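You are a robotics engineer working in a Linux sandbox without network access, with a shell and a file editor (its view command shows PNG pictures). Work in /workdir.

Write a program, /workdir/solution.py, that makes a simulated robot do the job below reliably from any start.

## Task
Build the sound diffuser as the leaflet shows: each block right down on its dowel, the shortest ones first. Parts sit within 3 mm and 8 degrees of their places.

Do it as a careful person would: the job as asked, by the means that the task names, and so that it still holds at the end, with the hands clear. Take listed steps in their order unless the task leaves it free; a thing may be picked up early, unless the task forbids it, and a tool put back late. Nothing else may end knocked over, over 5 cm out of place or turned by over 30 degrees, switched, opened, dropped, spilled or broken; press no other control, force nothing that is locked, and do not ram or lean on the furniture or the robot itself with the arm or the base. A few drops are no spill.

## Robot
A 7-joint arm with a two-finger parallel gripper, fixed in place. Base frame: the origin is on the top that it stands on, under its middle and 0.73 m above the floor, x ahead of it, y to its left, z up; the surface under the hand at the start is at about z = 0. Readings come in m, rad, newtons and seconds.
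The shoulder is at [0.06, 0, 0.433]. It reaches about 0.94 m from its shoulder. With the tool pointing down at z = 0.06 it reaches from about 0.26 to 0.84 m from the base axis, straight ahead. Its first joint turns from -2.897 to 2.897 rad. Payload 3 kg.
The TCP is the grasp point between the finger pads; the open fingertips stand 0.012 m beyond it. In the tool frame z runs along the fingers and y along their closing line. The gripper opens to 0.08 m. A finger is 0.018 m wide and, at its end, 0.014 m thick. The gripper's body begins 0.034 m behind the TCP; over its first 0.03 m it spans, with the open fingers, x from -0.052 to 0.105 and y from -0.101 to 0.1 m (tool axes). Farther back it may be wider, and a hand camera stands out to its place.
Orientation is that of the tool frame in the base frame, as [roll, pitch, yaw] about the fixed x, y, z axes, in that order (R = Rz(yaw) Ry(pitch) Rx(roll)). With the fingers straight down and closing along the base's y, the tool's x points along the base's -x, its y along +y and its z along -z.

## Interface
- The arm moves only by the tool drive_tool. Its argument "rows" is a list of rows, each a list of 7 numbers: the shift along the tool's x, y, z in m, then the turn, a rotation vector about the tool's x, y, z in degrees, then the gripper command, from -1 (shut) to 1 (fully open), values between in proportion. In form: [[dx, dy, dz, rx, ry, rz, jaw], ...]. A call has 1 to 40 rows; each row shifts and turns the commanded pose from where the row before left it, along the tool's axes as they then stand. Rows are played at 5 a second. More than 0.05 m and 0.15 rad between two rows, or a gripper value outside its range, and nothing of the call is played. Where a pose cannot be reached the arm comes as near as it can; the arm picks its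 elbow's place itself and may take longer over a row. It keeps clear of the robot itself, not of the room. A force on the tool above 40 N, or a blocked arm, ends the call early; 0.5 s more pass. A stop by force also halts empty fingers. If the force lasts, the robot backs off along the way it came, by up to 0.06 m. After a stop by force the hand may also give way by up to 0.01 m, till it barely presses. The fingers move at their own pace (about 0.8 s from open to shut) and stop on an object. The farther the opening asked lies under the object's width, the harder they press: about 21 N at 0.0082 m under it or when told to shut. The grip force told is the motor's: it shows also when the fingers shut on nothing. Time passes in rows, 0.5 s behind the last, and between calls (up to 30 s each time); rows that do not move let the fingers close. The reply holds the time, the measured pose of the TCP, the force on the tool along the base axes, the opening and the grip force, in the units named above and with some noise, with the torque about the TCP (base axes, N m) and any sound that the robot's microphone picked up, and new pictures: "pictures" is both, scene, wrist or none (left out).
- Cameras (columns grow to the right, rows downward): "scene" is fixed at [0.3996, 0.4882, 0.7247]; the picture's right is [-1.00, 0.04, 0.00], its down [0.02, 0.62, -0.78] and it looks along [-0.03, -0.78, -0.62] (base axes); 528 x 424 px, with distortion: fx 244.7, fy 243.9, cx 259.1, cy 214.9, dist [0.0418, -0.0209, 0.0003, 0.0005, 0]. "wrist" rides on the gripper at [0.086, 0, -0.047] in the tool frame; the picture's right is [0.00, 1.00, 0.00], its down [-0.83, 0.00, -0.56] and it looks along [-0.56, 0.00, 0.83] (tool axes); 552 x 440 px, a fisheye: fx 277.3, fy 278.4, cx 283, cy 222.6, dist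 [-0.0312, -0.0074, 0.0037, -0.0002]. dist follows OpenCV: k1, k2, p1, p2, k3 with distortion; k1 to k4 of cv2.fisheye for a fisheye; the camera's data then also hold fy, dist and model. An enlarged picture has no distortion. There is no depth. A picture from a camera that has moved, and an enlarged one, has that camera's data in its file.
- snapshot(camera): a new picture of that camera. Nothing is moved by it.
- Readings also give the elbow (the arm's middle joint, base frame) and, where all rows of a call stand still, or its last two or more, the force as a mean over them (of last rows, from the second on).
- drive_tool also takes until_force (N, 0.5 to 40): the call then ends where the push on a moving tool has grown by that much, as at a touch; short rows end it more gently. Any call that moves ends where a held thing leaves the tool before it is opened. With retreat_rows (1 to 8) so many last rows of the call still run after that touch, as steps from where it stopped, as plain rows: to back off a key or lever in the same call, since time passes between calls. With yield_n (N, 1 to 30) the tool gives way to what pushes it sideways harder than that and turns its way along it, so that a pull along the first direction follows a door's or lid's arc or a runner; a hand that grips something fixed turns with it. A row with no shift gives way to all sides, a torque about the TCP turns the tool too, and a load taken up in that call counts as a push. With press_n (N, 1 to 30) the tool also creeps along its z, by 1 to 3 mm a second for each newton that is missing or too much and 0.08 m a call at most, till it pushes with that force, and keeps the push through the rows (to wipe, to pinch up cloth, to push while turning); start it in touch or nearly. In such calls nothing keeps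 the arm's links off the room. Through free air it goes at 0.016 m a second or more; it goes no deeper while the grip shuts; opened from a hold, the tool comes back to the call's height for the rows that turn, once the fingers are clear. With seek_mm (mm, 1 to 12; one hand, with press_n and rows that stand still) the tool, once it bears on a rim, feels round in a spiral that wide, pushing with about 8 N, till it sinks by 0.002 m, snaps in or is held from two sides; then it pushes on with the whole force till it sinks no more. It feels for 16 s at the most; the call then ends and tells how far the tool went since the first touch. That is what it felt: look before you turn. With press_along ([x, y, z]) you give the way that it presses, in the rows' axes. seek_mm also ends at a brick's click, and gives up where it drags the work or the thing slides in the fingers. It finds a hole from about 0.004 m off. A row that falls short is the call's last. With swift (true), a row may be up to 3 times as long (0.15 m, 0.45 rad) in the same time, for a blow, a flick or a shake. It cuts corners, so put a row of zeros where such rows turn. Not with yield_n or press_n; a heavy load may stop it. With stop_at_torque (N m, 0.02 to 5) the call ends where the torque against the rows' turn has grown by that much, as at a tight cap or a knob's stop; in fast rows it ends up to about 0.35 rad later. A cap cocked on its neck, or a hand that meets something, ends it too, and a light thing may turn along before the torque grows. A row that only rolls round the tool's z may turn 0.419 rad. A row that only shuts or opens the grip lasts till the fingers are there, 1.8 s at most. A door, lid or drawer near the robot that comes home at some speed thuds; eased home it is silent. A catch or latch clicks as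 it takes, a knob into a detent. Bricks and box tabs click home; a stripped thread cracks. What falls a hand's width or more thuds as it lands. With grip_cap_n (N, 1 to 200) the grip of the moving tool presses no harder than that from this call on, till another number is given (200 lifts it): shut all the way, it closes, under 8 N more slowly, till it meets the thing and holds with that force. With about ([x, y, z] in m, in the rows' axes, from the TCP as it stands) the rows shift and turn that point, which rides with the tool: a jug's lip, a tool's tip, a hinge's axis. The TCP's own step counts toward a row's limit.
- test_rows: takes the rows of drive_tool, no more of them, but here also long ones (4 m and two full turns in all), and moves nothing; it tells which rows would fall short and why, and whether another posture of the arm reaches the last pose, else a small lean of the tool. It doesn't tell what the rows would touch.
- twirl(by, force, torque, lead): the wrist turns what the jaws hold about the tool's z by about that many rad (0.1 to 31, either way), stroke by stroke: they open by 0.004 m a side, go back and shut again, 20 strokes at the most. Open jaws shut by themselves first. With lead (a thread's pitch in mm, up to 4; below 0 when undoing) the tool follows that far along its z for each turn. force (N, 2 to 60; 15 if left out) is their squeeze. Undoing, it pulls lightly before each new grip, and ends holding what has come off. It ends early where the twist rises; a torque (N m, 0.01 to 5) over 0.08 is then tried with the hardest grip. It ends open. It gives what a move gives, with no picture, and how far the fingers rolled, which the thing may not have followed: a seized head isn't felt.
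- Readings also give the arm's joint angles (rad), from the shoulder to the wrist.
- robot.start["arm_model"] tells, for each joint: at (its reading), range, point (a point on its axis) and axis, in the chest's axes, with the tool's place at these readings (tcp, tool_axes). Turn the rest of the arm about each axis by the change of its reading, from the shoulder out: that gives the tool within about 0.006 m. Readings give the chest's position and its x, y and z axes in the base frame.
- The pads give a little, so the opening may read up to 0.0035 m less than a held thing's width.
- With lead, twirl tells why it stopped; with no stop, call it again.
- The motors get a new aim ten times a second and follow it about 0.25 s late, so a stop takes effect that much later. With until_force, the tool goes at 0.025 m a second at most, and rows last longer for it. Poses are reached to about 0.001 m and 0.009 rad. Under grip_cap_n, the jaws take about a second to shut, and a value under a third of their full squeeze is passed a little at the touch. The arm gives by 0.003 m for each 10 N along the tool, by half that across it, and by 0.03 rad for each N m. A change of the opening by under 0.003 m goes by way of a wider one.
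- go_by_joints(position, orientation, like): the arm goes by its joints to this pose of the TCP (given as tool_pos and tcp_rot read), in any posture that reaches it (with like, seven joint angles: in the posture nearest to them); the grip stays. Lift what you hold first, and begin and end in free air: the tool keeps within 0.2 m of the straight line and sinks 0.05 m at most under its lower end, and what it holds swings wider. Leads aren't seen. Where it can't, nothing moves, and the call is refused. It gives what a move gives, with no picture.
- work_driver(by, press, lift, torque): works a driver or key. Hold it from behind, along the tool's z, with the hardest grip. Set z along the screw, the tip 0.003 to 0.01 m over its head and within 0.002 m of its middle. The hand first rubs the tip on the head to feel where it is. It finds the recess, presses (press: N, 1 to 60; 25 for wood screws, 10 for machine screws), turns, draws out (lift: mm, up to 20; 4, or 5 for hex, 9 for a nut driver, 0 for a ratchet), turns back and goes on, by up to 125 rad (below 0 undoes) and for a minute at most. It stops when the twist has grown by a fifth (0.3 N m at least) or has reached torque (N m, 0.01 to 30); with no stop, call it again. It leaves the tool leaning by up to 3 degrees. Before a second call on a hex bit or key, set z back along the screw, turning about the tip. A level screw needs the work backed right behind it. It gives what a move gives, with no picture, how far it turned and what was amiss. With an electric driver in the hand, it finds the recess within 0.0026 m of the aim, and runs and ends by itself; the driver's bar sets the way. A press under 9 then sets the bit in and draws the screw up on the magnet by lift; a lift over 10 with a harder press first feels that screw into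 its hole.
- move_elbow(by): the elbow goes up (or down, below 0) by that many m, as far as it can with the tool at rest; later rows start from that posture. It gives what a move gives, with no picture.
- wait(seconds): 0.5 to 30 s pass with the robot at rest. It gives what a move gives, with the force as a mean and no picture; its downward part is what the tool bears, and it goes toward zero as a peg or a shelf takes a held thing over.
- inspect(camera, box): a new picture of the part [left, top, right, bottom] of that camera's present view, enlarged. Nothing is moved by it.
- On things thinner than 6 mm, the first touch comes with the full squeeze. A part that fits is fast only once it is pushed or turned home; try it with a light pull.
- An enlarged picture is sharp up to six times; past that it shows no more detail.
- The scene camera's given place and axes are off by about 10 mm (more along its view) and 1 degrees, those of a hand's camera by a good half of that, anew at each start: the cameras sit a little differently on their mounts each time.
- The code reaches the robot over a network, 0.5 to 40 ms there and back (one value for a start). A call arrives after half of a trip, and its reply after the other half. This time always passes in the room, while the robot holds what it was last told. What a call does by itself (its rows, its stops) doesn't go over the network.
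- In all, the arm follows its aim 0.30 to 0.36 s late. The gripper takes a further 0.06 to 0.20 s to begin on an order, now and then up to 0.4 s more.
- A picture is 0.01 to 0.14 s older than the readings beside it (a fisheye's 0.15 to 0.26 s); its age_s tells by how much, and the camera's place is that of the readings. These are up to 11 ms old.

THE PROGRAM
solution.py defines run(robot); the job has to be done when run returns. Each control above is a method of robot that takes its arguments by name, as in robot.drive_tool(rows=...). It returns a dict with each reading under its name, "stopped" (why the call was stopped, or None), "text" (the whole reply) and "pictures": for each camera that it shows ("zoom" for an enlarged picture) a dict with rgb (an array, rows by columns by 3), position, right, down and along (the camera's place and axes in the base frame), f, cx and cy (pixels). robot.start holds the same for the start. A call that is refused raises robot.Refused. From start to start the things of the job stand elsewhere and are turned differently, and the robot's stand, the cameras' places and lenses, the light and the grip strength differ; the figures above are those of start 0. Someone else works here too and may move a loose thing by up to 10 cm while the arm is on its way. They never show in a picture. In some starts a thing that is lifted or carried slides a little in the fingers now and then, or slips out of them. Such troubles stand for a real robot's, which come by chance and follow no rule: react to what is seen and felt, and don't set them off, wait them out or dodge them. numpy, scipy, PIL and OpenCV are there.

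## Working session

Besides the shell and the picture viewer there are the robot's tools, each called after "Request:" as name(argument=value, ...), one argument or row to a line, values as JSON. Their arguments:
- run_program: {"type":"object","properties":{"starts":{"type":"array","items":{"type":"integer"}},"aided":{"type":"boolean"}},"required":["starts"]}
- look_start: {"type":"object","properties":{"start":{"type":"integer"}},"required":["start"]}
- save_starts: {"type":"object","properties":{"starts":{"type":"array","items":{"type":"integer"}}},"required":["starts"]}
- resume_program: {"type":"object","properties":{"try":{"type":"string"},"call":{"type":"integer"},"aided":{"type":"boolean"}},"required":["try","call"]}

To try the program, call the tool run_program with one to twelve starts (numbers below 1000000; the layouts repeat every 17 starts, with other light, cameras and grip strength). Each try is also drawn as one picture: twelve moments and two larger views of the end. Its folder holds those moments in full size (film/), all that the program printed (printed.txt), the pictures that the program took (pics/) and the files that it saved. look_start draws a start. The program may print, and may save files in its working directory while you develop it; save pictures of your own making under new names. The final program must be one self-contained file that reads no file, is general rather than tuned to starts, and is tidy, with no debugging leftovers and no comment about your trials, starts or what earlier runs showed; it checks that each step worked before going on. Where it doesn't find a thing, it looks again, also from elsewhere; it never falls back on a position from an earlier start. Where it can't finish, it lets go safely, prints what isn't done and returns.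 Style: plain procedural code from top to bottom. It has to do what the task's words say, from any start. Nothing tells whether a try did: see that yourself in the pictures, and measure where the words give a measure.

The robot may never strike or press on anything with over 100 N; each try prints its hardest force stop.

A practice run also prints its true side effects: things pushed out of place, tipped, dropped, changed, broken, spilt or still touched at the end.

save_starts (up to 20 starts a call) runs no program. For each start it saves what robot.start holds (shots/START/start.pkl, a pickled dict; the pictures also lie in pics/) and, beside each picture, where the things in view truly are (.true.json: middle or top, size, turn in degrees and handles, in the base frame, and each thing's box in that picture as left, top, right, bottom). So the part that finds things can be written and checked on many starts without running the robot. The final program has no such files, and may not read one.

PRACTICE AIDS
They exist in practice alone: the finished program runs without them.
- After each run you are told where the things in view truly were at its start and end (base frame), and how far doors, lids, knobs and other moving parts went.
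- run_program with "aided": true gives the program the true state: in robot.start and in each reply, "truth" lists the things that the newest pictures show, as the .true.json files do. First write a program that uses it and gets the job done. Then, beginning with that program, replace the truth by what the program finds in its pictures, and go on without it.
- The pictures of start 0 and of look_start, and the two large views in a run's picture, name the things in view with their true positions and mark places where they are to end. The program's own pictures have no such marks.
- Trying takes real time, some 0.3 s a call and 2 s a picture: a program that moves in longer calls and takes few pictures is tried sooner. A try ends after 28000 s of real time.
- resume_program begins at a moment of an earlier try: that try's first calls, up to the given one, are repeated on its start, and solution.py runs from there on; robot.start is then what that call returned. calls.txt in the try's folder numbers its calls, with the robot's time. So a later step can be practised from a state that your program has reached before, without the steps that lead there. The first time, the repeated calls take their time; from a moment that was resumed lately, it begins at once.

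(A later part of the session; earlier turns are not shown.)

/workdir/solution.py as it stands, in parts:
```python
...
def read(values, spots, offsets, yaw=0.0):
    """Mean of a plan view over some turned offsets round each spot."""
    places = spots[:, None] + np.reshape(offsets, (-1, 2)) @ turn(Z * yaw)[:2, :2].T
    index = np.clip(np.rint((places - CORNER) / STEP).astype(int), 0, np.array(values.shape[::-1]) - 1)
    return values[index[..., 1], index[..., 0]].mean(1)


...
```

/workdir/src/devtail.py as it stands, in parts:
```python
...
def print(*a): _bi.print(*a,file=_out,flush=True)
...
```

```bash
cd /workdir && cat src/p5.py
```

```text
# ---------------------------------------------------------------- choosing grips

# Starts for the search of a posture: plain, elbow swung to either side, and wrist turned to either side.
POSTURE_SHIFTS = np.array([[0, 0, 0, 0, 0, 0, 0]] + [
    np.multiply(shift, [sign, 1, sign, 1, sign, 1, sign]) for sign in (1, -1)
    for shift in ([-0.6, 0, 0.7, 0, 0, 0, 0], [0.6, 0.7, 0, 0.2, 1.2, 0, -0.5], [-1.0, 0.6, 1.2, 0.2, -1.2, 0, 1.0])])


def strain_of(q):
    """How awkward rows of postures are: elbow or wrist turned out, joints near their ends, forearm near the body."""
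    slack = np.minimum(q - S["arm"]["range"][:, 0], S["arm"]["range"][:, 1] - q)
    cramped = (np.abs(q[:, 4] + 1.1) < 0.6) & (q[:, 3] > 2.75) & (np.abs(q[:, 2]) > 0.5)
    shunned = (from_refused(q) < 0.15).any(1)
    return np.abs(q[:, 2]) + np.abs(q[:, 4]) + 8 * (0.15 - slack).clip(0).sum(1) + 5 * cramped + 10 * shunned


def tracks(p, R, world):
    """For rows of tool paths, each a few poses: the best posture to begin each in, and its cost."""
    each = len(POSTURE_SHIFTS)
    seeds = (plain_posture(p[:, 0], R[:, 0])[:, None] + POSTURE_SHIFTS).reshape(-1, 7)
    p, R = np.repeat(p, each, 0), np.repeat(R, each, 0)
    first, good = inverse(p[:, 0], R[:, 0], seeds)
    q, cost = first.copy(), np.zeros(len(first))
    for index in range(p.shape[1]):
        rows = np.flatnonzero(good)
        if len(rows):
            after, reached = inverse(p[rows, index], R[rows, index], q[rows], 12)
            good[rows] = reached & (np.abs(after - q[rows]).max(1) < 0.6) & (arm_clearance(after, world) > 0.008)
            q[rows] = after
        cost = np.maximum(cost, strain_of(q))
    cost = np.where(good, cost, np.inf).reshape(-1, each)
    return first.reshape(-1, each, 7)[np.arange(len(cost)), cost.argmin(1)], cost.min(1)


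def strokes(p, R, back, world):
    """The same for straight paths to each tool pose from a given offset."""
    return tracks(p[:, None] + np.linspace(1, 0, 4)[:, None] * back[:, None], np.repeat(R[:, None], 4, 1), world)


def grips(block):
    """Ways to take a block from above: tool place, tool axes, the width held, and how awkward each is."""
    axes, half = block["R"].T, body_boxes(block["kind"])[0, 4]
    rising = np.abs(axes[:, 2]).argmax()
    up = axes[rising] * np.sign(axes[rising, 2])
    lines = [(axes[index], SIDE, 0) for index in (0, 1) if index != rising]
    if rising == 2:
        lines += [(unit(axes[0] + sign * axes[1]), SIDE * 2 ** 0.5, 3) for sign in (1, -1)]
    rows = []
    for line, width, awkward in lines:
        for closing in (line, -line):
            level = np.cross(closing, -up)
            shifts = [] if width > SIDE else [0.006] if rising == 2 else [0.011, half[2] / 2, half[2] - 0.012]
            for lean in np.radians([0, 10, -10, 20, -20, 30, -30, 35, -35, 45, -45, 55, 60]):
                R = np.column_stack([level, closing, -up]) @ turn(Y * lean)
                tips = 0.012 * np.cos(lean) + 0.009 * abs(np.sin(lean))
                for deep in (0.019, 0.0125) if rising == 2 else (0.024, 0.017):
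                    for shift in [0, *shifts, *np.negative(shifts)]:
                        p = block["p"] + up * (half[rising] - deep + tips) + level * shift
                        cost = awkward + 1.5 * lean ** 2 + 0.8 * (deep < 0.018) + 9 * abs(shift) ** 0.5
                        rows.append((p, R, width, cost))
    return [np.array(column) for column in zip(*rows)]


def bite(block, p, R):
    """For rows of tool poses, the share of the pads that would close on two opposite faces of a block."""
    half = body_boxes(block["kind"])[0, 4]
    pads = np.insert(lattice([-0.007, 0, 0.007], [-0.007, 0.001, 0.009]), 1, 0, 1)
    points = (p[:, None] + pads @ R.swapaxes(1, 2) - block["p"]) @ block["R"]
    line = R[:, :, 1] @ block["R"]
    across = np.abs(line[:, :2]).argmax(1)
    rows, on_faces = np.arange(len(p)), True
    for side in (-1, 1):
        steps = (side * SIDE / 2 - points[rows, :, across]) / line[rows, across, None]
        beyond = np.abs(points + steps[..., None] * line[:, None]) > half - 0.001
        on_faces = on_faces & (beyond.sum(-1) == 1)
    return on_faces.mean(1)


def rough_grips(block, count=12000):
    """Like grips, but with the hand turned, tipped and shifted at random, for a block that is hemmed in."""
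    p, R, width, cost = grips(block)
    rows = S["random"].choice(np.flatnonzero(width == SIDE), count)
    skew, tip = S["random"].uniform(-1, 1, (2, count, 1)) * [[[0.8]], [[0.55]]]
    p = p[rows] + S["random"].normal(0, 0.005, (count, 3))
    R = turn(Z * skew) @ turn(unit(np.cross(R[rows, :, 1], Z)) * tip) @ R[rows]
    width, share = np.where(np.abs(skew[:, 0]) < 0.4, 0.048, 0.062), bite(block, p, R)
    cost = cost[rows] + 2 * (skew ** 2 + 2 * tip ** 2)[:, 0] + 5 * (1 - share)
    return [column[share > 0.3] for column in (p, R, width, cost)]


def stroke_clearance(parts, p, R, world, way=Z, lengths=(0, 0.008, 0.02, 0.035, 0.05)):
    return np.min([clearance(parts, p + way * length, R, world, 0.012) for length in lengths], 0)


def tool_for(in_hand, p, R):
    """The tool pose that brings a held thing to a given pose."""
    axes = R @ np.swapaxes(in_hand[1], -1, -2)
    return p - (axes @ in_hand[0][..., None])[..., 0], axes


def pose_in_hand(thing, p, R):
    back = np.swapaxes(R, -1, -2)
    return (back @ (thing["p"] - p)[..., None])[..., 0], back @ thing["R"]


def way_out(parts, p, R, world, way, least):
    """The shift along a way that takes a body from a pose into the open, and its least gap from some distance on."""
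    lengths = np.arange(least, 0.135, 0.01)
    spaces = clearance(parts, p + np.outer(lengths, way), np.tile(R, (len(lengths), 1, 1)), world, 0.018)
    best = (spaces - lengths * 0.02).argmax()
    return way * lengths[best], spaces[:best + 1].min()


def plan_picks(block, goals, rough=False):
    """Feasible grips on a block after which it can be set down in one of the goal poses, each with its cost."""
    world = obstacles()
    p, R, width, cost = rough_grips(block) if rough else grips(block)
    way = -R[:, :, 2] if rough else np.tile(Z, (len(p), 1))
    opening, space = np.zeros(len(p)), np.full(len(p), -1.0)
    for held in np.unique(width):
        for gape in np.minimum(held + np.array([0.007, 0.012, 0.020]), 0.08):
            rows = np.flatnonzero(width == held)
            rows = rows[clearance(hand_boxes(gape), p[rows], R[rows], world, 0.003) > 0.002]
            found = stroke_clearance(hand_boxes(gape), p[rows], R[rows], world, way[rows])
            better = found > space[rows]
            opening[rows[better]], space[rows[better]] = gape, found[better]
    cost += 500 * (0.007 - space).clip(0)
    rows = np.flatnonzero(space > 0.002)
    others, in_hand = obstacles(block), pose_in_hand(block, p[rows], R[rows])
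    landing = np.full(len(rows), np.inf)
    for goal in goals:
        there, axes = tool_for(in_hand, *goal)
        tilt = np.arccos(np.clip(-axes[:, 2, 2], -1, 1))
        for held in np.unique(width[rows]):
            some = np.flatnonzero((width[rows] == held) & (tilt < 1.4) & (1.5 * tilt ** 2 < landing - 0.01))
            found = clearance(hand_boxes(held + 0.006), there[some], axes[some], others, 0.006)
            toll = np.where(found > 0.0015, 300 * (0.006 - found) + 1.5 * tilt[some] ** 2, np.inf)
            landing[some] = np.minimum(landing[some], toll)
    cost[rows] += landing
    rows = rows[np.isfinite(landing)]
    rows = rows[np.argsort(cost[rows])[:60]]
    if len(rows) == 0:
        return []
    back = np.zeros((len(rows), 3))
    for index, row in enumerate(rows):
        load = placed(body_boxes(block["kind"]), *pose_in_hand(block, p[row], R[row]))
        parts = np.concatenate([hand_boxes(opening[row]), load])
        back[index], least = way_out(parts, p[row], R[row], others, way[row], 0.05)
        scrape = stroke_clearance(load, p[[row]], R[[row]], others, way[row], (0.012, 0.02, 0.035))[0]
        cost[row] += np.inf if least < 0.001 or scrape < -0.004 else 0
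    q, strain = strokes(p[rows], R[rows], back, world)
    return [{"block": block, "in hand": pose_in_hand(block, p[row], R[row]), "width": width[row],
             "opening": opening[row], "back": back[index], "q": q[index], "goals": goals, "rough": rough,
             "cost": cost[row] + strain[index]}
            for index, row in enumerate(rows) if np.isfinite(cost[row] + strain[index])]


def plan_landing(thing, in_hand, width, goals):
    """Of some poses for a thing held so, those it can be lowered into, best first: number, posture above it, cost."""
    world, now = obstacles(thing), np.array(S["reading"]["joint angles"])
    parts = np.concatenate([hand_boxes(width), placed(body_boxes(thing["kind"]), *in_hand)])
    p, R = tool_for(in_hand, *(np.array(column) for column in zip(*goals)))
    space = clearance(hand_boxes(width + 0.005), p, R, world, 0.008)
    rows = np.flatnonzero(space > 0)
    if len(rows) == 0:
        return []
    back = np.array([way_out(parts, p[row], R[row], world, Z, 0.02)[0] for row in rows])
    q, cost = strokes(p[rows], R[rows], back, world)
    cost += 300 * (0.008 - space[rows]) + np.abs(q - now) @ JOINT_REACH
    return [(rows[index], q[index], cost[index]) for index in np.argsort(cost) if np.isfinite(cost[index])]


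def best_pick(choices, rough=False, enough=0.5):
    """Of some blocks, each with its goal poses: the grip that is easiest to take and to set down, if there is one."""
    plans = [plan for block, goals in choices for plan in plan_picks(block, goals, rough)]
    for plan in plans:
        plan["cost"] += S["setbacks"] * S["random"].uniform(0, 0.8)
    best, least = None, np.inf
    for plan in sorted(plans, key=lambda plan: plan["cost"])[:40]:
        if plan["cost"] + enough < least:
            for _, _, cost in plan_landing(plan["block"], plan["in hand"], plan["width"], plan["goals"])[:1]:
                best, least = (plan, plan["cost"] + cost) if plan["cost"] + cost < least else (best, least)
    return best


def plan_view_pose(target, towards, distance, side, lowest):
    """Postures, best first, with the camera on a given side of a point and looking at it."""
    random, count = S["random"], 240
    towards, now = unit(np.array(towards, float)), np.array(S["reading"]["joint angles"])
    back = unit(towards + random.normal(0, 1, (count, 3)) * np.linspace(0.02, 0.3, count)[:, None])
    across = unit(np.cross(random.normal(0, 1, (count, 3)), back))
    sight = np.stack([np.cross(across, -back), across, -back], -1)
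    R = sight @ turn(np.outer(random.uniform(0.2, 0.65, count), Y))
    p = target + back * distance * random.uniform(0.95, 1.15, (count, 1)) - R @ CAMERA_IN_HAND
    q, reached = inverse(p, R, plain_posture(p, R), 25)
    cost = 6 * np.linalg.norm(back - towards, axis=1) + np.abs(q - now) @ JOINT_REACH + strain_of(q)
    world = obstacles(S["held"])
    hidden = crosses(target, p + R @ CAMERA_IN_HAND, world[point_gaps(target, world) > 0.002])
    cost += 3 * hidden - 2 * R[:, :, 0] @ side
    good = reached & (posture_clearance(q, world) > 0.02) & (p[:, 2] > lowest)
    return q[good][np.argsort(cost[good])]


# ---------------------------------------------------------------- choosing where to work

def desk_spots():
    p, R = S["jig"]
    return p + lattice(*(np.arange(low, high, 0.01) for low, high in S["desk"].T)) @ R[:, :2].T


def elbow_room(spots, above, *skip):
    """Level distance from each spot to the nearest thing that stands higher than a given height."""
    world = obstacles(*skip)
    world = world[world[:, 0, 2] + (np.abs(world[:, 1:4, 2]) * world[:, 4]).sum(1) > above]
    return np.min([point_gaps(spots * [1, 1, 0] + Z * z, world).min(1) for z in (0.02, 0.085)], 0)


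def building_site(plate):
    """A place on the desk with room for the plate and for the hand all round it, near the first blocks."""
    spots = desk_spots()
    spots = spots[(off_board(spots) > PLATE_SIDE / 2 + 0.014) & (from_desk_edge(spots) > PLATE_SIDE / 2 + 0.02)
                  & (elbow_room(spots, 0.015, plate) > PLATE_SIDE * 0.75)]
    if len(spots) == 0:
        raise Trouble("there is no free place to build on")
    first = min(loose_blocks(), key=lambda block: HEIGHT[block["kind"]])
    cost = (0.5 * np.linalg.norm(spots - first["p"], axis=1) + 3 * (0.17 - from_desk_edge(spots)).clip(0)
            + 5 * (0.21 - elbow_room(spots, 0.05, plate)).clip(0)
            + 3 * (np.abs(distance_out(spots) - 0.43) - 0.08).clip(0))
    return spots[cost.argmin()] + Z * PLATE_THICK


def parking_spots(block):
    """The best few places, on the desk or the board, where a block can be set down and taken again from any side."""
    spots, size = desk_spots(), np.linalg.norm(body_boxes(block["kind"])[0, 4, 1:]) + 0.004
    spots[:, 2] = np.where(off_board(spots) < 0, BOARD[2], 0)
    beside_plate = np.abs((spots - S["plate"]["p"]) @ S["plate"]["R"][:, :2]).max(1) - PLATE_SIDE / 2
    spots = spots[(np.abs(off_board(spots)) > size) & (from_desk_edge(spots) > size + 0.03)
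                  & (beside_plate > size + 0.02) & (elbow_room(spots, 0.015, block) > size + 0.02)]
    cost = (0.5 * np.linalg.norm(spots - block["p"], axis=1) + 3 * (0.12 - from_desk_edge(spots)).clip(0)
            + 8 * (0.13 - elbow_room(spots, 0.025, block)).clip(0)
            + 3 * (np.abs(distance_out(spots) - 0.43) - 0.1).clip(0))
    return [spot for spot, _, _ in peaks(spots, [0], np.exp(-cost)[None], 4, 0.06)]


def standing_poses(block, spot):
    middle = spot + Z * HEIGHT[block["kind"]] / 2
    return [(middle, turn(Z * angle) @ S["jig"][1]) for angle in np.arange(12) * np.pi / 6]


def unchanged_poses(block, spot):
    """Poses at a spot in which a block is tilted as it is now."""
    height = np.abs(block["R"][2]) @ body_boxes(block["kind"])[0, 4]
    return [(spot + Z * height, turn(Z * angle) @ block["R"]) for angle in np.arange(12) * np.pi / 6]


def lying_poses(block, spot):
    """The ways to lay a block at a spot from which it can be stood up there with one more grip."""
    p, R = block["p"], block["R"]
    found = []
    for _, spin in standing_poses(block, spot):
        block.update(p=spot + Z * SIDE / 2, R=spin @ turn(Y * np.pi / 2))
        if best_pick([(block, standing_poses(block, spot))], enough=100):
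            found += [(block["p"], block["R"] @ turn(Z * quarter * np.pi / 2)) for quarter in range(4)]
    block.update(p=p, R=R)
    return found


def plan_plate_exit(plate):
    """A grip on two dowels, and a way out for the plate: up over the stops, aside from under the stand, up again.

    Returns the posture to begin in and the tool's poses from above the dowels on."""
    world, everything = obstacles(plate), obstacles()
    low, high = np.r_[plate["p"][:2], STOP_TOP + 0.007 + PLATE_THICK], STAND[0, 0, 2] + 0.035 + PLATE_THICK
    low[2] = max(low[2], plate["p"][2] + 0.007)
    slab = body_boxes("plate")
    slab[0, [0, 4], 2] += DOWEL_HEIGHT / 2
    moves = np.array([(*shift, spin) for shift in lattice(*[np.arange(-0.09, 0.091, 0.005)] * 2)
                      for spin in np.radians(np.arange(-45, 46, 7.5))])
    stages = [(share, low[2]) for share in (0, 0.34, 0.67)] + [(1, z) for z in np.linspace(low[2], high, 5)]
    level = turn(Z * heading(plate["R"]))

    def poses(moves, share, z):
        return np.insert(low[:2] + moves[:, :2] * share, 2, z, 1), turn(np.outer(moves[:, 2] * share, Z)) @ level

    space = np.full(len(moves), 0.015)
    tall = world[world[:, 0, 2] > STOP_TOP]
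    for stage in stages[:0:-1]:
        space = np.minimum(space, clearance(slab, *poses(moves, *stage), tall, 0.015))
        moves, space = moves[space > 0.002], space[space > 0.002]
        if len(moves) == 0:
            raise Trouble("the plate has no way out")
    cost = -400 * space + 5 * np.linalg.norm(moves[:, :2], axis=1) + 0.3 * np.abs(moves[:, 2])
    order = np.argsort(cost)[:24]
    path = [poses(moves[order], *stage) for stage in stages]
    options = []
    for diagonal in np.radians([45, 135, 225, 315]):
        for lean in np.radians([0, 10, -10, 20, -20, 28]):
            R = plate["R"] @ leaning(diagonal, lean, 0)
            p = plate["p"] + plate["R"][:, 2] * (0.012 * np.cos(lean) + 0.009 * abs(np.sin(lean)) + 0.002)
            if stroke_clearance(hand_boxes(0.078), p[None], R[None], world)[0] > 0.005:
                tool = [tool_for(pose_in_hand(plate, p, R), *pose) for pose in path]
                least = np.min([clearance(hand_boxes(0.065), *pose, world, 0.012) for pose in tool], 0)
                for row in np.flatnonzero(least > 0.005):
                    options.append(([p + Z * 0.07, p, *(pose[0][row] for pose in tool)],
                                    [R, R, *(pose[1][row] for pose in tool)],
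                                    cost[order[row]] - 300 * least[row] + 2 * lean ** 2))
    if not options:
        raise Trouble("the plate's dowels cannot be gripped")
    p, R, cost = (np.array(column) for column in zip(*options))
    q, strain = tracks(p, R, everything)
    best = (cost + strain).argmin()
    if not np.isfinite(strain[best]):
        raise Trouble("the plate is out of reach")
    return q[best], list(zip(p[best], R[best]))
```

```bash
cd /workdir && head -n 430 src/p6.py
```

```text
# ---------------------------------------------------------------- moving

def act(name, **arguments):
    """One call to the robot. Keeps the readings and the held thing's pose up to date; returns why it stopped early."""
    try:
        S["reading"] = getattr(S["robot"], name)(**arguments)
    except S["robot"].Refused as refusal:
        raise Refusal(f"the robot refused a move: {refusal}")
    held = S["held"]
    if held:
        p, R = tool_pose()
        if S["reading"]["gripper_width"] < min(held["width"], SIDE) - 0.012:
            S.update(held=None, doubt=(held["p"] + p) / 2, things=apart_from(held))
            del held["in hand"]
            raise Trouble(f"the {held['kind']} part slipped out of the fingers")
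        held["p"], held["R"] = p + R @ held["in hand"][0], R @ held["in hand"][1]
    return S["reading"]["stopped"]


def set_jaw(opening):
    S["jaw"] = float(np.clip(opening / 0.04 - 1, -1, 1))
    act("drive_tool", rows=[[0, 0, 0, 0, 0, 0, S["jaw"]]] * 3)


def glide(p, R, pace=0.012, guard=None):
    """Straight to a pose, by so many metres a row; with a guard in newtons, it ends at a touch and says so."""
    here, axes = tool_pose()
    spin = Rotation.from_matrix(axes.T @ R).as_rotvec()
    count = max(int(np.ceil(max(np.linalg.norm(p - here) / pace, np.linalg.norm(spin) / (8 * pace)))), 1)
    rows = [[*((p - here) @ axes @ turn(spin * index / count) / count), *np.degrees(spin / count), S["jaw"]]
            for index in range(count)]
    rows = np.array(rows + [[0, 0, 0, 0, 0, 0, S["jaw"]]]).tolist()
    for first in range(0, len(rows), 40):
        if act("drive_tool", rows=rows[first:first + 40], **({"until_force": guard} if guard else {})):
            return True
    return False


def shun(q):
    S["refused"] = np.vstack([S["refused"], q])


def check_arrival(p):
    """After a move that touched nothing: gives up the posture if the arm fell short in it."""
    if np.linalg.norm(tool_pose()[0] - p) > 0.004:
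        shun(S["reading"]["joint angles"])
        raise Trouble("the arm fell short of its aim")


def slide(p, R, pace=0.005, guard=5):
    """A guarded straight move that is not meant to touch anything."""
    if glide(p, R, pace, guard):
        S["doubt"] = p
        raise Trouble("the hand met something on its way")
    check_arrival(p)


def lift(height):
    p, R = tool_pose()
    glide(p + Z * height, R)


def swing(q):
    p, R, _, _ = forward(q[None])
    stopped = act("go_by_joints", position=p[0].tolist(), like=q.tolist(),
                  orientation=Rotation.from_matrix(R[0]).as_euler("xyz").tolist())
    if stopped:
        S["doubt"] = tool_pose()[0] if S["doubt"] is None else S["doubt"]
        raise Trouble(f"the arm was stopped on its way: {stopped}")


def follow(way, stride):
    """Goes through some postures in moves no longer than a stride; says whether the robot made them all."""
    for before, after in zip(way, way[1:]):
        for q in np.linspace(before, after, 2 + int(np.abs(after - before) @ JOINT_REACH / stride))[1:]:
            try:
                swing(q)
            except Refusal:
                if stride < 1:
                    shun(q)
                return False
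    return True


def travel(goals):
    """Goes to the first of some postures that a clear route leads to, gently with a load, and returns its number."""
    stride = 0.15 if S["held"] else 10
    for index, goal in enumerate(goals[:4]):
        for _ in range(4):
            now = np.array(S["reading"]["joint angles"])
            way = None if (from_refused(goal[None]) < 0.02).any() else route(now, goal)
            if way is None:
                break
            if follow([now, *way], stride):
                return index
            stride = 0.15
    raise Trouble("no clear route was found")


def look():
    act("wait", seconds=0.5)
    return make_view(S["robot"].snapshot(camera="wrist")["pictures"]["wrist"], S["reading"])


def look_at(target, towards, distance, side, lowest):
    """A view of a point from a given side, as a list that is empty if there is no way to get one."""
    postures = plan_view_pose(target, towards, distance, side, lowest)
    if len(postures) == 0:
        return []
    travel(postures)
    return [look()]


def take_hold(thing, width, slack=0.005):
    set_jaw(0)
    if abs(S["reading"]["gripper_width"] - width) > slack:
        set_jaw(max(width, S["reading"]["gripper_width"]) + 0.008)
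        S.update(doubt=thing["p"], things=apart_from(thing))
        raise Trouble(f"the fingers did not close on the {thing['kind']} part")
    thing.update({"in hand": pose_in_hand(thing, *tool_pose()), "width": width})
    S["held"] = thing


def let_go(spare):
    held, S["held"] = S["held"], None
    del held["in hand"]
    set_jaw(held["width"] + spare)


# ---------------------------------------------------------------- looking over the work

def ring_posture(angle):
    """A posture close to the robot and high over the desk, with the camera looking down and outwards."""
    p, R = around(np.array([angle]), 0.24, 0.28), leaning(np.array([angle]), 0.35, 0)
    return inverse(p, R, plain_posture(p, R))[0][0]


def first_sweep():
    """Draws the hand in, and takes views from a ring of poses round the robot, beginning at the nearer end."""
    p, _ = tool_pose()
    start, ring = bearing(p), np.radians([-115, -85, -60, -35, -10, 15, 45])
    ring += S["random"].uniform(-0.2, 0.2, len(ring)) * (S["setbacks"] > 0)
    glide(around(start, 0.24, max(p[2], 0.3)), leaning(start, 0.35, 0), 0.015)
    ring = ring if start < ring.mean() else ring[::-1]
    for angle in np.linspace(start, ring[0], int(abs(ring[0] - start) / 0.8) + 1, endpoint=False)[1:]:
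        swing(ring_posture(angle))
    views = []
    for angle in ring:
        swing(ring_posture(angle))
        views.append(look())
    return views


def board_views():
    """Views from above along the board, with the camera on the side away from the robot."""
    p, R = S["jig"]
    along = R[:, 0] * np.sign(R[:, 0] @ (p - tool_pose()[0]))
    views = []
    for offset in (-0.3, -0.17, 0, 0.17, 0.3):
        place = p + along * offset + Z * 0.05
        outward = unit((place - S["pivot"]) * [1, 1, 0])
        views += look_at(place, Z + 0.2 * outward, 0.26, outward, 0.2)
    return views


def calibrate_roughly(views, plate):
    """Learns from far views of the plate how the camera sits on the hand."""
    fit(views, [plate], [], (10, 4), FLAT[:2], True, match_dot)
    fit(views, [plate], [], (8, 8, 6, 6, 4, 3, 2), FLAT, True)


def first_survey():
    """Finds the plate, the leaflet and the blocks, and learns how the camera sits on the hand."""
    views = first_sweep()
    for _ in range(2):
        measure_grey(views)
        plate, dot = find_plate(views, BOARD[2], {})
        S["dot"] = dot
        calibrate_roughly(views, plate)
    leaflet, S["pattern"], S["dot"] = find_leaflet(views)
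    align_plate(plate, dot)
    S.update(jig=find_jig(views, plate), plate=plate, things=[plate, leaflet])
    S["desk"] = find_desk(views)
    views += board_views()
    calibrate_roughly(views, plate)
    for kind in sorted(HEIGHT, key=HEIGHT.get, reverse=True):
        find_standing(views, kind, 0.4)
    fit(views, S["things"], S["things"], (3, 2), FLAT, True)
    if read_map(views, leaflet) != (S["pattern"], S["dot"]):
        raise Trouble("the leaflet's map did not read the same twice")
    S["jig"] = find_jig(views, plate)
    S["desk"] = find_desk(views)
    S["surveyed"] = True
    S["doubt"] = plate["p"] if any(map(missing, HEIGHT)) else None


def verdict(views, block, least=15):
    """True where the views show a block in its place, False where they show that it is not there, else None."""
    trial = dict(block)
    fit(views, [trial], apart_from(block), (3, 2), FLAT * 0.1)
    if trial["seen"] < least or 0.27 < trial["agrees"] < 0.42:
        return None
    return trial["agrees"] >= 0.42


def refit(views, block):
    """Fits a block to close views of it; says whether they show it."""
    trial = dict(block)
    fit(views, [trial], apart_from(block), (8, 5, 3, 2))
    found = trial["seen"] >= 15 and trial["agrees"] > 0.5 and colour_match(views, trial, apart_from(block))[0] > 0.6
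    if found:
        block.update(trial)
    return found


def forget(block):
    S["things"] = apart_from(block)
    S["built"].pop(block.get("cell"), None)
    S["doubt"] = block["p"]


def refresh(view, wanted=None):
    """Measures the wanted block anew, and checks that the loose blocks near the hand are still in their places."""
    p, _ = tool_pose()
    if wanted and not refit([view], wanted):
        seen = verdict([view], wanted)
        if seen is False:
            forget(wanted)
        elif not seen and not S["setbacks"]:
            S["doubt"] = wanted["p"]
    for block in loose_blocks():
        if block is not wanted and np.linalg.norm(block["p"] - p) < 0.2 and not S["setbacks"]:
            if verdict([view], block) is False and colour_match([view], block, S["things"])[0] < 0.6:
                forget(block)
    if S["doubt"] is not None:
        raise Trouble("a block is no longer where it was")


def fit_held(view):
    """Measures how the held block sits between the fingers, where it may have slid or swung."""
    held = S["held"]
    p, R = tool_pose()
    ways = np.diag([0.004, 0.0005, 0.004, 0.01, 0.1, 0.1 if held["width"] > SIDE else 0.01]) @ np.kron(np.eye(2), R.T)
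    trials = []
    for slid, swung in [(0, 0), (0.008, 0), (0, 0.2), (0, -0.2), (0.008, 0.25), (0.008, -0.25), (0, 0.5), (0, -0.5)]:
        spin = turn(R[:, 1] * swung)
        trials.append(dict(held, p=p + spin @ (held["p"] - p) - Z * slid, R=spin @ held["R"]))
        fit([view], trials[-1:], [], (24, 12, 8, 4, 3, 2, 2) if len(trials) > 1 else (4, 3, 2, 2), ways)
        if trials[-1]["agrees"] > 0.75:
            break
    best = max(trials, key=lambda trial: trial["agrees"])
    if best["agrees"] > 0.4:
        held.update(p=best["p"], R=best["R"])
        held["in hand"] = pose_in_hand(held, p, R)


def settle_built():
    for block in S["things"]:
        if "cell" in block:
            block["p"], block["R"] = seat_poses(block["cell"])[0]


def fit_plate(views, reaches=(8, 5, 3, 2, 2), calibrate=False):
    """Measures the plate anew, with the blocks built on it, in close views."""
    plate = S["plate"]
    trial = dict(plate)
    fit(views, [trial], S["things"], reaches, FLAT if levelled(plate, (0, BOARD[2])) else FREE, calibrate, match_work)
    if trial["seen"] >= 20 and trial["agrees"] < 0.3:
        S["doubt"] = plate["p"]
        raise Trouble("the plate is no longer where it was")
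    if trial["seen"] >= 20:
        plate.update(trial)
        settle_built()


def refind_plate(views):
    """Searches the views for the plate, on the desk, on the jig or on top of other things."""
    plate, trials = S["plate"], []
    for level in (0, BOARD[2], STOP_TOP, 0.04, 0.064):
        try:
            trial, dot = find_plate(views, level, S["built"])
            align_plate(trial, S["dot"] if S["built"] else dot)
        except Trouble:
            continue
        fit(views, [trial], S["things"], (10, 8, 6, 4, 3, 2), FREE, False, match_work)
        trials.append(trial)
    best = max(trials, key=lambda trial: trial["agrees"] * (trial["seen"] > 60), default=None)
    if best and best["agrees"] > 0.45 and best["seen"] > 60:
        plate.update(levelled(best, (0, BOARD[2])) or best)
        S["things"] = [plate, *apart_from(plate)]
        settle_built()


def adopt_if_seated(block):
    """Counts a block as built if it sits on a free dowel of its colour."""
    for cell, kind in S["pattern"].items():
        if kind == block["kind"] and cell not in S["built"]:
            for p, R in seat_poses(cell):
                if np.linalg.norm(p - block["p"]) < 0.0025 and np.linalg.norm(turn_between(R, block["R"])) < 0.09:
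                    block["cell"], S["built"][cell] = cell, kind


def find_missing(views):
    """Looks for the blocks that are unaccounted for: on their dowels, standing, or fallen."""
    for cell, kind in S["pattern"].items():
        if missing(kind) and cell not in S["built"] and is_known(S["plate"]):
            guess = dict(zip(("p", "R"), seat_poses(cell)[0]), kind=kind)
            fit(views, [guess], S["things"], (3, 2), FLAT * 0.1)
            if is_block(views, guess, S["things"], 0.5):
                S["things"].append(guess)
    for search in (find_standing, find_fallen):
        for kind in sorted(HEIGHT, key=HEIGHT.get, reverse=True):
            if missing(kind):
                search(views, kind, 0.55)


def turn_on_dowel(views, block):
    """How far a built block is turned out of square, or None if the views do not show it."""
    R = block["R"]
    for spin in (0, 0.4, -0.4, 0.8):
        block["R"] = turn(Z * spin) @ R
        if refit(views, block):
            return abs((heading(block["R"]) - heading(R) + np.pi / 4) % (np.pi / 2) - np.pi / 4)
    block["R"] = R
    return None


def check_built(views):
    """Counts a built block as loose again if it is turned on its dowel, and as lost if it is gone."""
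    for block in [thing for thing in S["things"] if "cell" in thing]:
        angle = turn_on_dowel(views, block)
        if angle is None:
            if verdict(views, block, 30) is False and colour_match(views, block, S["things"])[0] < 0.6:
                forget(block)
        elif angle > 0.1 and block["seen"] > 50:
            del S["built"][block.pop("cell")]
        settle_built()


def take_stock(views, place):
    """Checks the parts against some views of a place, and looks in them for those that are missing."""
    plate = S["plate"]
    near = [thing for thing in S["things"] if np.linalg.norm((thing["p"] - place)[:2]) < 0.22]
    try:
        if any(thing is plate for thing in near):
            fit_plate(views)
    except Trouble:
        S["things"] = apart_from(plate)
    if not is_known(plate):
        refind_plate(views)
    find_missing(views)
    count = len(S["things"])
    for block in near:
        if block["kind"] in HEIGHT and "cell" not in block:
            if not refit(views, block) and verdict(views, block) is False:
                forget(block)
    if is_known(plate) and np.linalg.norm((plate["p"] - place)[:2]) < 0.22:
        check_built(views)
    if len(S["things"]) < count:
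        find_missing(views)
    for block in loose_blocks():
        if "hole unseen" in block:
            find_hole(views, block)
        adopt_if_seated(block)
    settle_built()


def views_round(place):
    """Three views of a place from above, from different sides."""
    outward = unit((place - S["pivot"]) * [1, 1, 0])
    views, start = [], S["random"].uniform(0, 2 * np.pi)
    for angle in start + np.arange(3) * 2 * np.pi / 3:
        side = turn(Z * angle) @ outward
        views += look_at(place * [1, 1, 0] + Z * 0.04, Z + 0.5 * side, 0.24, side, 0.17)
    return views


def look_over():
    """Looks round the place where something went wrong, then farther afield, till all parts are found again."""
    p, R = S["jig"]
    place = S["doubt"]
    farther = [S["plate"]["p"], *(p + R[:, 0] * offset for offset in (-0.4, -0.2, 0, 0.2, 0.4))]
    for target in [place, place, *sorted(farther, key=lambda target: np.linalg.norm(target - place))]:
        views = views_round(target)
        if len(views) > 1:
            take_stock(views, target)
        if len(S["things"]) == len(S["pattern"]) + 2:
            break
    if not is_known(S["plate"]):
        raise Trouble("the plate cannot be found")
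    S["doubt"] = None


def examine(block):
    """Looks at the ends of a fallen block, to learn which of them has the hole."""
    for end in sorted([block["R"][:, 2], -block["R"][:, 2]], key=lambda end: -end[2]):
        if "hole unseen" in block and end[2] > -0.3:
            face = block["p"] + end * (HEIGHT[block["kind"]] / 2 + 0.004)
            find_hole(look_at(face, end + 0.9 * Z, 0.17, end, 0.06), block)


# ---------------------------------------------------------------- the steps of the job

def plate_needs_moving():
    """Whether the plate lies askew, or where something hangs over the blocks' places."""
    plate, reach = S["plate"], PLATE_SIDE / 2 + 0.01
    room_needed = box([-reach, -reach, 0.005], [reach, reach, max(HEIGHT.values()) + 0.05])[None]
    fixed = np.concatenate([room(), *(bulk(thing) for thing in S["things"] if thing["kind"] == "leaflet")])
    hemmed_in = clearance(room_needed, plate["p"][None], plate["R"][None], fixed)[0] < 0
    return not S["built"] and (hemmed_in or levelled(plate, [0]) is None)


def lift_plate():
    """Takes the plate by two dowels, and brings it out from under the robot's stand."""
    plate = S["plate"]
    q, path = plan_plate_exit(plate)
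    in_hand = pose_in_hand(plate, *path[1])
    set_jaw(0.078)
    travel([q])
    view = look()
    fit_plate([view], (5, 3, 2))
    refresh(view)
    p, R = tool_for(in_hand, plate["p"], plate["R"])
    slide(p + Z * 0.02, R)
    slide(p, R, 0.002, 3)
    take_hold(plate, PITCH * 2 ** 0.5 + DOWEL_WIDTH)
    way = [(p, R), path[2], path[5], path[-1]]
    glide(*way[1], 0.004)
```

```bash
cd /workdir && tail -n +431 src/p6.py
```

```text
    for done in (2, 3):
        if glide(*way[done], 0.004, 5):
            for pose in way[done - 1::-1]:
                glide(*pose, 0.002, 8)
            let_go(0.014)
            raise Trouble("the plate met something on its way out")


def lay_plate():
    """Lays the held plate on the open desk, square with the jig."""
    site, level = building_site(S["plate"]), S["jig"][1]
    set_down([(site, level @ turn(Z * quarter * np.pi / 2)) for quarter in range(4)])


def calibrate_at_plate():
    """Looks at the plate from all four sides, which shows exactly how the camera sits and where the plate lies."""
    plate = S["plate"]
    views = []
    start = tool_pose()[1][:, 0] * [1, 1, 0]
    for quarter in range(4):
        side = unit(turn(Z * quarter * np.pi / 2) @ start)
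        views += look_at(plate["p"], Z + 0.4 * side, 0.15 + 0.06 * (quarter % 2), side, 0.05)
    fit(views, [plate], [], (10, 4), FLAT[:2], False, match_dot)
    fit_plate(views, (10, 6, 4, 3, 2, 2), True)
    S["calibrated"] = True


def hover(goals):
    """Brings the held thing over one of some goal poses; returns that pose and a view from there."""
    held = S["held"]
    for _ in range(3):
        landings = plan_landing(held, held["in hand"], held["width"], goals)
        index = landings[travel([q for _, q, _ in landings])][0]
        view, p, R = look(), held["p"], held["R"]
        if held["kind"] in HEIGHT:
            fit_held(view)
        if np.linalg.norm(held["p"] - p) < 0.004 and np.linalg.norm(turn_between(held["R"], R)) < 0.07:
            return index, view
    raise Trouble(f"the {held['kind']} part keeps shifting in the fingers")


def set_down(goals):
    """Stands the held thing on the desk in one of some poses, lets go and draws back."""
    held = S["held"]
    goal = goals[hover(goals)[0]]
    p, R = tool_for(held["in hand"], *goal)
    if not (glide(p + Z * 0.01, R, 0.003, 3) or glide(p - Z * 0.008, R, 0.0008, 2)) and tool_pose()[0][2] > p[2]:
        check_arrival(p)
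    let_go(0.014)
    held["p"], held["R"] = np.r_[held["p"][:2], goal[0][2]], goal[1]
    lift(0.05)


def pick(plan):
    """Comes to a block, looks once more, grips it and takes it out into the open."""
    block, way = plan["block"], unit(plan["back"])
    set_jaw(plan["opening"])
    travel([plan["q"]])
    view, axis = look(), block["R"][:, 2]
    refresh(view, block)
    find_hole([view], block)
    if block["R"][:, 2] @ axis < 0:
        raise Trouble("the block's hole is at its other end")
    p, R = tool_for(plan["in hand"], block["p"], block["R"])
    if stroke_clearance(hand_boxes(plan["opening"]), p[None], R[None], obstacles(), way)[0] < 0.0005:
        raise Trouble("the fingers have no room at the block")
    slide(p + way * 0.028, R)
    slide(p, R, 0.003, 3)
    take_hold(block, plan["width"], plan["width"] - 0.028 if plan["rough"] else 0.005)
    glide(p + plan["back"], R)


def seat_poses(cell):
    plate = S["plate"]
    p = plate["p"] + plate["R"] @ (cell_place(cell) + Z * HEIGHT[S["pattern"][cell]] / 2)
    return [(p, plate["R"] @ turn(Z * quarter * np.pi / 2)) for quarter in range(4)]


def first_contact(cell):
    """How high over its seat a block meets its neighbours or its dowel."""
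    return max([DOWEL_HEIGHT] + [HEIGHT[kind] for other, kind in S["built"].items()
                                 if np.abs(np.subtract(other, cell)).max() == 1])


# Where to aim, about the dowel, at one try after another.
SEARCH = np.array([(0, 0), (0, 0), (1, 0), (-1, 0), (0, 1), (0, -1)]) * 0.0015


def lower_into_place(p, R, entry):
    """Lowers the hand to a pose in short moves, each correcting the last; says whether it got there.

    A block that lands on the end of its dowel is pressed lightly, and then made to feel round for the hole."""
    stages = np.linspace(entry, DOWEL_HEIGHT, 1 + int(np.ceil((entry - DOWEL_HEIGHT) / 0.013))) + 0.002
    for height, pace in [(entry + 0.007, 0.005), *((stage, 0.002) for stage in stages), (-0.005, 0.001)]:
        if glide(p + Z * height, R, pace, 8):
            break
        if height > 0:
            check_arrival(p + Z * height)
    for search in ({}, {"seek_mm": 3}):
        if not 0.003 < tool_pose()[0][2] - p[2] < DOWEL_HEIGHT + 0.003:
            break
        act("drive_tool", rows=[[0, 0, 0, 0, 0, 0, S["jaw"]]] * 8, press_n=10, press_along=(-Z @ R).tolist(), **search)
        if tool_pose()[0][2] - p[2] > 0.003:
            glide(np.r_[tool_pose()[0][:2], p[2] - 0.005], R, 0.001, 6)
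    return tool_pose()[0][2] - p[2] <= 0.003


def seat(cell):
    """Sets the held block on its dowel, lets go, and looks whether it sits there."""
    block, entry = S["held"], first_contact(cell)
    quarter, view = hover(seat_poses(cell))
    for shift in SEARCH:
        fit_plate([view])
        p, R = tool_for(block["in hand"], *seat_poses(cell)[quarter])
        if lower_into_place(p + S["plate"]["R"][:, :2] @ shift, R, entry):
            break
        lift(max(p[2] + entry + 0.012 - tool_pose()[0][2], 0.005))
        view = look()
        fit_held(view)
    else:
        raise Trouble(f"the {block['kind']} block would not go on to its dowel")
    let_go(0.005)
    lift(0.045)
    block["p"], block["R"] = seat_poses(cell)[0]
    views = [look()]
    fit_plate(views)
    block["p"], block["R"] = seat_poses(cell)[0]
    if refit(views, block) or verdict(views, block) is not False:
        adopt_if_seated(block)
    if cell not in S["built"]:
        forget(block)
        raise Trouble(f"the {block['kind']} block does not sit on its dowel")
    settle_built()


def next_cell():
    todo = [cell for cell in S["pattern"] if cell not in S["built"]]
    return min(todo, key=lambda cell: HEIGHT[S["pattern"][cell]], default=None)


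def is_in_the_way(block):
    """Whether a loose block lies on the plate or close beside it."""
    reach = PLATE_SIDE / 2 + 0.015
    column = placed(box([-reach, -reach, -0.02], [reach, reach, 0.3])[None], S["plate"]["p"], S["plate"]["R"])
    return gaps(column, solid(block))[0] < 0


def put_aside():
    """Sets the held block down on the open desk, upright if it can be done, so that the work can be looked over."""
    held = S["held"]
    for poses in (standing_poses, lying_poses, unchanged_poses):
        for spot in parking_spots(held):
            goals = poses(held, spot)
            if goals and plan_landing(held, held["in hand"], held["width"], goals):
                set_down(goals)
                S["doubt"] = S["plate"]["p"] if S["doubt"] is None else S["doubt"]
                return
    raise Trouble("the block cannot be set down")


def move_aside(blocks, rough=False):
    """Takes one of some blocks to the open desk, where it is easier to grip; says whether that could be done."""
    blocks = [block for block in blocks if rough or plan_picks(block, [(block["p"] + Z, block["R"])])]
    spots = [parking_spots(block) for block in blocks]
    for poses in [unchanged_poses] if rough else [standing_poses, lying_poses]:
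        for rank in range(3):
            plan = best_pick([(block, poses(block, places[rank])) for block, places in zip(blocks, spots)
                              if rank < len(places) and (poses is not lying_poses or block["R"][2, 2] < 0.9)], rough)
            if plan:
                pick(plan)
                set_down(plan["goals"])
                S["doubt"] = plan["block"]["p"] if rough else None
                return True
    return False


def build_step(cell):
    """Takes a block to its dowel; failing that, to the open desk for a better grip; or else clears a neighbour."""
    kind = S["pattern"][cell]
    blocks = [block for block in loose_blocks() if is_in_the_way(block)]
    blocks = blocks or [block for block in loose_blocks() if block["kind"] == kind]
    if not blocks:
        S["doubt"] = S["plate"]["p"]
        raise Trouble(f"a {kind} block is missing")
    for block in blocks:
        examine(block)
    plan = best_pick([(block, seat_poses(cell)) for block in blocks
                      if block["kind"] == kind and "hole unseen" not in block])
    nearby = [other for other in loose_blocks() if not any(other is block for block in blocks)
              and any(np.linalg.norm(other["p"] - block["p"]) < 0.11 for block in blocks)]
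    if plan:
        pick(plan)
        seat(cell)
    elif not (move_aside(blocks) or move_aside(nearby) or move_aside(blocks, rough=True)):
        raise Trouble("no block can be gripped")


def is_complete():
    """Looks the finished work over from three sides."""
    views = views_round(S["plate"]["p"])
    fit_plate(views)
    check_built(views)
    return next_cell() is None


def back_off():
    """Draws the hand straight up from whatever it was doing, as far as there is room."""
    p, R = tool_pose()
    if S["surveyed"]:
        parts = placed(load_boxes(), p, R)
        lowest = (parts[:, 0, 2] - (np.abs(parts[:, 1:4, 2]) * parts[:, 4]).sum(1)).min()
        heights = np.arange(0, 0.16 - lowest, 0.005)
        spaces = clearance(load_boxes(), p + np.outer(heights, Z), np.tile(R, (len(heights), 1, 1)), room(), 0.003)
        free = np.minimum.accumulate(spaces >= spaces[:1] - 0.001)
        if free.sum() > 1:
            glide(p + Z * heights[free][-1], R, 0.005, 10)


def next_step():
    """Does whatever is due next; returns True once the diffuser is complete."""
    if not S["surveyed"]:
        first_survey()
    elif S["held"] is S["plate"]:
        lay_plate()
    elif S["held"]:
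        put_aside()
    elif S["doubt"] is not None:
        look_over()
    elif plate_needs_moving():
        lift_plate()
    elif not S["calibrated"]:
        calibrate_at_plate()
    elif next_cell():
        build_step(next_cell())
    else:
        return is_complete()
    return False


def give_up():
    """Lowers whatever is held on to the nearest free part of the desk, draws the hand clear and says what is left."""
    try:
        back_off()
        if S["held"]:
            spots, (p, R) = desk_spots(), tool_pose()
            free = (from_desk_edge(spots) > 0.06) & (elbow_room(spots, 0.015, S["held"]) > 0.07)
            spot = spots[(np.linalg.norm(spots - p, axis=1) - free).argmin()]
            glide(spot + Z * p[2], R, 0.005, 5)
            if from_desk_edge(tool_pose()[0]) > 0 and glide(tool_pose()[0] * [1, 1, 0], R, 0.003, 3):
                let_go(0.014)
                back_off()
    except Trouble as trouble:
        print(f"Setback: {trouble}.")
    left = [kind for cell, kind in S["pattern"].items() if cell not in S["built"]]
    counts = ", ".join(f"{left.count(kind)} {kind}" for kind in HEIGHT if kind in left)
    print(f"Not done: {counts or 'the'} blocks are not known to sit on their dowels.")


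def build():
    """Takes one step after another, recovering from setbacks while there is progress; says whether the job is done."""
    troubled, most_built, steps_left = False, 0, PATIENCE
    while steps_left > 0:
        steps_left -= 1
        try:
            if troubled:
                troubled = False
                back_off()
            if next_step():
                travel([ring_posture(bearing(tool_pose()[0]))])
                return True
        except (Trouble, ValueError) as trouble:
            print(f"Setback: {trouble}.")
            S["setbacks"] += 1
            troubled = True
        if len(S["built"]) > most_built:
            most_built, steps_left, S["setbacks"] = len(S["built"]), PATIENCE, 0
    return False


def run(robot):
    S.clear()
    S.update(robot=robot, reading=robot.start, jaw=1.0, held=None, things=[], pattern={}, built={}, mount=np.zeros(6),
             random=np.random.default_rng(0), refused=np.zeros((0, 7)), doubt=None, surveyed=False, calibrated=False,
             setbacks=0)
    learn_arm(robot.start)
    learn_camera(robot.start)
    if build():
        print("Done: every block sits on its dowel.")
    else:
        give_up()
```

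```bash
cd /workdir && cat > scan.py <<'E'
import ast,collections,re
src=open('solution.py').read(); tree=ast.parse(src)
names=collections.Counter(n.id for n in ast.walk(tree) if isinstance(n,ast.Name) and isinstance(n.ctx,ast.Load))
for n in tree.body:
    if isinstance(n,(ast.FunctionDef,ast.ClassDef)) and not names[n.name]: print('unused def',n.name)
    if isinstance(n,ast.Assign):
        for t in ast.walk(n.targets[0]):
            if isinstance(t,ast.Name) and not names[t.id]: print('unused const',t.id)
    if isinstance(n,(ast.Import,ast.ImportFrom)):
        for a in n.names:
            if not names[a.asname or a.name]: print('unused import',a.name)
    if isinstance(n,ast.FunctionDef):
        loads={x.id for x in ast.walk(n) if isinstance(x,ast.Name) and isinstance(x.ctx,ast.Load)}
        for x in ast.walk(n):
            if isinstance(x,ast.Name) and isinstance(x.ctx,ast.Store) and x.id not in loads and x.id!='_': print('unused local',n.name,x.id)
            if isinstance(x,ast.arg) and x.arg not in loads: print('unused arg',n.name,x.arg)
import builtins
defined={n.name for n in ast.walk(tree) if isinstance(n,(ast.FunctionDef,ast.ClassDef))}|{x.id for x in ast.walk(tree) if isinstance(x,ast.Name) and isinstance(x.ctx,ast.Store)}|{x.arg for x in ast.walk(tree) if isinstance(x,ast.arg)}|{a.asname or a.name for n in tree.body if isinstance(n,(ast.Import,ast.ImportFrom)) for a in n.names}|set(dir(builtins))|{h.name for h in ast.walk(tree) if isinstance(h,ast.ExceptHandler)}
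print('undefined',[n for n in names if n not in defined])
print(collections.Counter(re.findall(r'S\["(\w+)"\]',src)))
E
python scan.py; grep -n "#" solution.py | grep -v -- "-----"; grep -n "print(" solution.py; cat runs/031_start142/dev.txt | grep -n -i -B6 -A12 "met something" | cut -c1-220 | head -70
```

```text
unused arg match_dot reach
unused def run
undefined []
Counter({'things': 28, 'held': 25, 'plate': 21, 'doubt': 19, 'built': 17, 'reading': 12, 'pattern': 12, 'jig': 11, 'random': 9, 'dot': 7, 'arm': 7, 'pivot': 6, 'desk': 6, 'setbacks': 6, 'mount': 5, 'jaw': 5, 'grey': 4, 'camera': 3, 'refused': 3, 'robot': 3, 'surveyed': 3, 'calibrated': 2})
11:# The kit, in metres.
27:# How many steps may go by without one more block being set.
32:# What is known during a run: the latest readings, the things and their poses, the pattern and what is built of it.
95:# The robot's own stand, foot and column, and a wide berth round the pole on the stand's back corner.
309:# The ways in which a thing may be shifted and turned by a fit, each scaled by how far it is likely to be off.
353:# Colours as warmth, tint and brightness against the grey of the robot's stand: mean and spread, lit and shaded.
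1027:# Starts for the search of a posture: plain, elbow swung to either side, and wrist turned to either side.
1853:# Where to aim, about the dowel, at one try after another.
2021:        print(f"Setback: {trouble}.")
2024:    print(f"Not done: {counts or 'the'} blocks are not known to sit on their dowels.")
2040:            print(f"Setback: {trouble}.")
2056:        print("Done: every block sits on its dowel.")
1-#40 t=56 SURVEY 15 blocks; mount [-4.56  1.98 -2.04] [-0.03 -0.07  0.2 ] min agrees 0.63
2-  plate [ 159.33 -184.6 ] -134.91 agrees 0.83 of 158 
3-  before grip  agrees 0.83
4-  #49 drive_tool z=0.0614 w=0.0641 F=[-1.5, 0.6, -3.5]: stopped in row 3: touch 
5-  #51 drive_tool z=0.0542 w=0.0641 F=[-0.2, 0.9, -3.3]: stopped in row 7: touch 
6-  let go #51 t=86 bottom 20.7
7:Setback: the plate met something on its way out.
8-  plate [ 159.57 -184.91] -135.21 agrees 0.64 of 164 
9-  before grip  agrees 0.64
10-#63 t=117 SET DOWN [0.311, 0.252, 0.018]
11-  #79 drive_tool z=0.0394 w=0.0641 F=[0.6, -0.1, -3.9]: stopped in row 10: touch 
12-  let go #79 t=139 bottom 4.5
13-  plate [310.66 250.94] -44.74 agrees 0.86 of 781 
14-#93 t=159 mount [-5.56  1.58 -2.39] [-0.16  0.12  0.05]
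15-#93 t=159 PICK  cream [0.338, 0.084, 0.024] head 125 lean 0 w 38/58 rise 0.05 cost 2.4 [ 0.3  0.4  0.   2.9  0.  -0.2  1.3]
16-  before grip  agrees 0.65
17-  #101 drive_tool z=0.0877 w=0.0002 F=[-0.1, 0.0, 0.0]: stopped in row 6: the held thing left the tool; the commanded pose is now the measured one 
18-Setback: the cream part slipped out of the fingers.
19-  plate [310.49 250.91] -44.81 agrees 0.87 of 649 
```

```bash
cd /workdir && sed -n 288,382p src/p3.py
```

```text
        plan = plan_view(views, level + high, [kind, "edge"], things)
        spots = GRID[cv2.blur(plan[kind], (13, 13)) > 0.45]
        spots = spots[off_board(spots) < 0.005 if level else off_board(spots) > -0.005]
        inside = lattice([-0.7, 0, 0.7], [-0.7, 0, 0.7]) * half
        edges = cv2.blur(plan["edge"].real, (2, 2)) + 1j * cv2.blur(plan["edge"].imag, (2, 2))
        scores = np.array([read(plan[kind], spots, inside, yaw) * rim_strength(edges, spots, half, yaw)
                           for yaw in yaws])
        for spot, yaw, score in peaks(spots, yaws, scores, 8, 0.012):
            guesses.append({"kind": kind, "p": np.r_[spot, level + high / 2], "R": turn(Z * yaw), "score": score})
    return sorted(guesses, key=lambda guess: -guess["score"])


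def least_gap(block, things):
    """A block's gap to the nearest thing, or to the desk, the jig or the robot's stand."""
    pose = body_boxes(block["kind"]), block["p"][None], block["R"][None]
    solids = np.concatenate([STAND, *(solid(thing) for thing in things if thing is not block)])
    from_room = max(clearance(*pose, room())[0], 0) if from_desk_edge(block["p"]) > 0 else 1
    return min(clearance(*pose, solids)[0], from_room)


def is_block(views, guess, things, enough):
    """Whether a guess agrees with the edges and colours seen, rests on something and is in no other thing's place."""
    share, points = colour_match(views, guess, things)
    return guess["agrees"] > enough and share > 0.6 and points >= 12 and -0.003 < least_gap(guess, things) < 0.004


def missing(kind):
    return list(S["pattern"].values()).count(kind) - sum(thing["kind"] == kind for thing in S["things"])


def find_standing(views, kind, enough):
    """Adds the standing blocks of one colour to the things."""
    things = S["things"]
    for guess in block_guesses(views, kind, things)[:12]:
        if missing(kind) and guess["score"] > 0.12 and least_gap(guess, things) > -0.003:
            fit(views, [guess], things, (4, 3, 2))
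            if is_block(views, guess, things, enough):
                things.append(guess)


def suitable_pixels(view, kind, things):
    """How well each pixel suits a block of one colour that is not among the things; middling where they may hide it."""
    alike = np.concatenate([grown(solid(thing), 0.002) for thing in things if thing["kind"] in (kind, "leaflet")])
    share = np.minimum(colour_shares(view)[kind], 1 - 0.5 * hidden_pixels(view, alike, -1))
    standing = [thing for thing in things if thing["kind"] != "plate"]
    return np.maximum(share, 0.4 * hidden_pixels(view, shades(view, standing), -1))


def suitability(views, images, points):
    """For rows of points, how well they suit in all views together."""
    total = 0
    for view, image in zip(views, images):
        pixels = project(view, points)
        total = total + np.where(in_picture(view, pixels), sample(image, pixels), 0.4)
    return (total / len(views) * (points[..., 2] > 0)).mean(-1)


def fit_silhouettes(views, images, kind, start):
    """The pose near a point in which a block keeps best within its colour in all views, by random search."""
    random = S["random"]
    rim = np.array([point for point in np.ndindex(3, 3, 3) if point.count(1) < 2]) - 1
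    rim = rim * body_boxes(kind)[0, 4] * 0.93
    p, R = start + random.normal(0, 0.014, (4000, 3)), Rotation.from_quat(random.normal(0, 1, (4000, 4))).as_matrix()
    for scale in np.geomspace(1, 0.08, 12):
        best = np.argsort(-suitability(views, images, p[:, None] + rim @ R.swapaxes(1, 2)))[:60]
        found, best = (p[best[0]], R[best[0]]), np.repeat(best, 12)
        p = p[best] + random.normal(0, 0.008 * scale, (len(best), 3))
        R = turn(random.normal(0, 0.25 * scale, (len(best), 3))) @ R[best]
    return found


def levelled(thing, levels):
    """The thing laid exactly flat on one of some levels, if it nearly lies so."""
    half, rising = body_boxes(thing["kind"])[0, [0, 4]], np.abs(thing["R"][2]).argmax()
    up = thing["R"][:, rising] * np.sign(thing["R"][2, rising])
    for level in levels:
        z = level + half[1, rising] - half[0, rising]
        if up[2] > np.cos(0.06) and abs(thing["p"][2] - z) < 0.003:
            return dict(thing, p=np.r_[thing["p"][:2], z], R=turn(np.cross(up, Z)) @ thing["R"])
    return None


def find_fallen(views, kind, enough):
    """Adds blocks of one colour to the things, however they lie."""
    things = S["things"]
    images = [suitable_pixels(view, kind, things) for view in views]
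    points = np.array([np.insert(GRID[::6, ::6].reshape(-1, 2), 2, z, 1) for z in np.arange(0.02, 0.2, 0.015)])
    soft = [cv2.blur(image, (15, 15)) for image in images]
    scores = np.concatenate([suitability(views, soft, level[:, None]) for level in points])
    for start, _, _ in peaks(points.reshape(-1, 3), [0], np.where(scores > 0.55, scores, 0)[None], 5, 0.04):
        if missing(kind) and point_gaps(start, np.concatenate([solid(thing) for thing in things])).min() > 0:
            p, R = fit_silhouettes(views, images, kind, start)
            guesses = [{"kind": kind, "p": p, "R": np.roll(R, shift, 1), "hole unseen": True} for shift in range(3)]
            for guess in guesses:
                fit(views, [guess], things, (10, 8, 5, 3, 2, 2), FREE)
```

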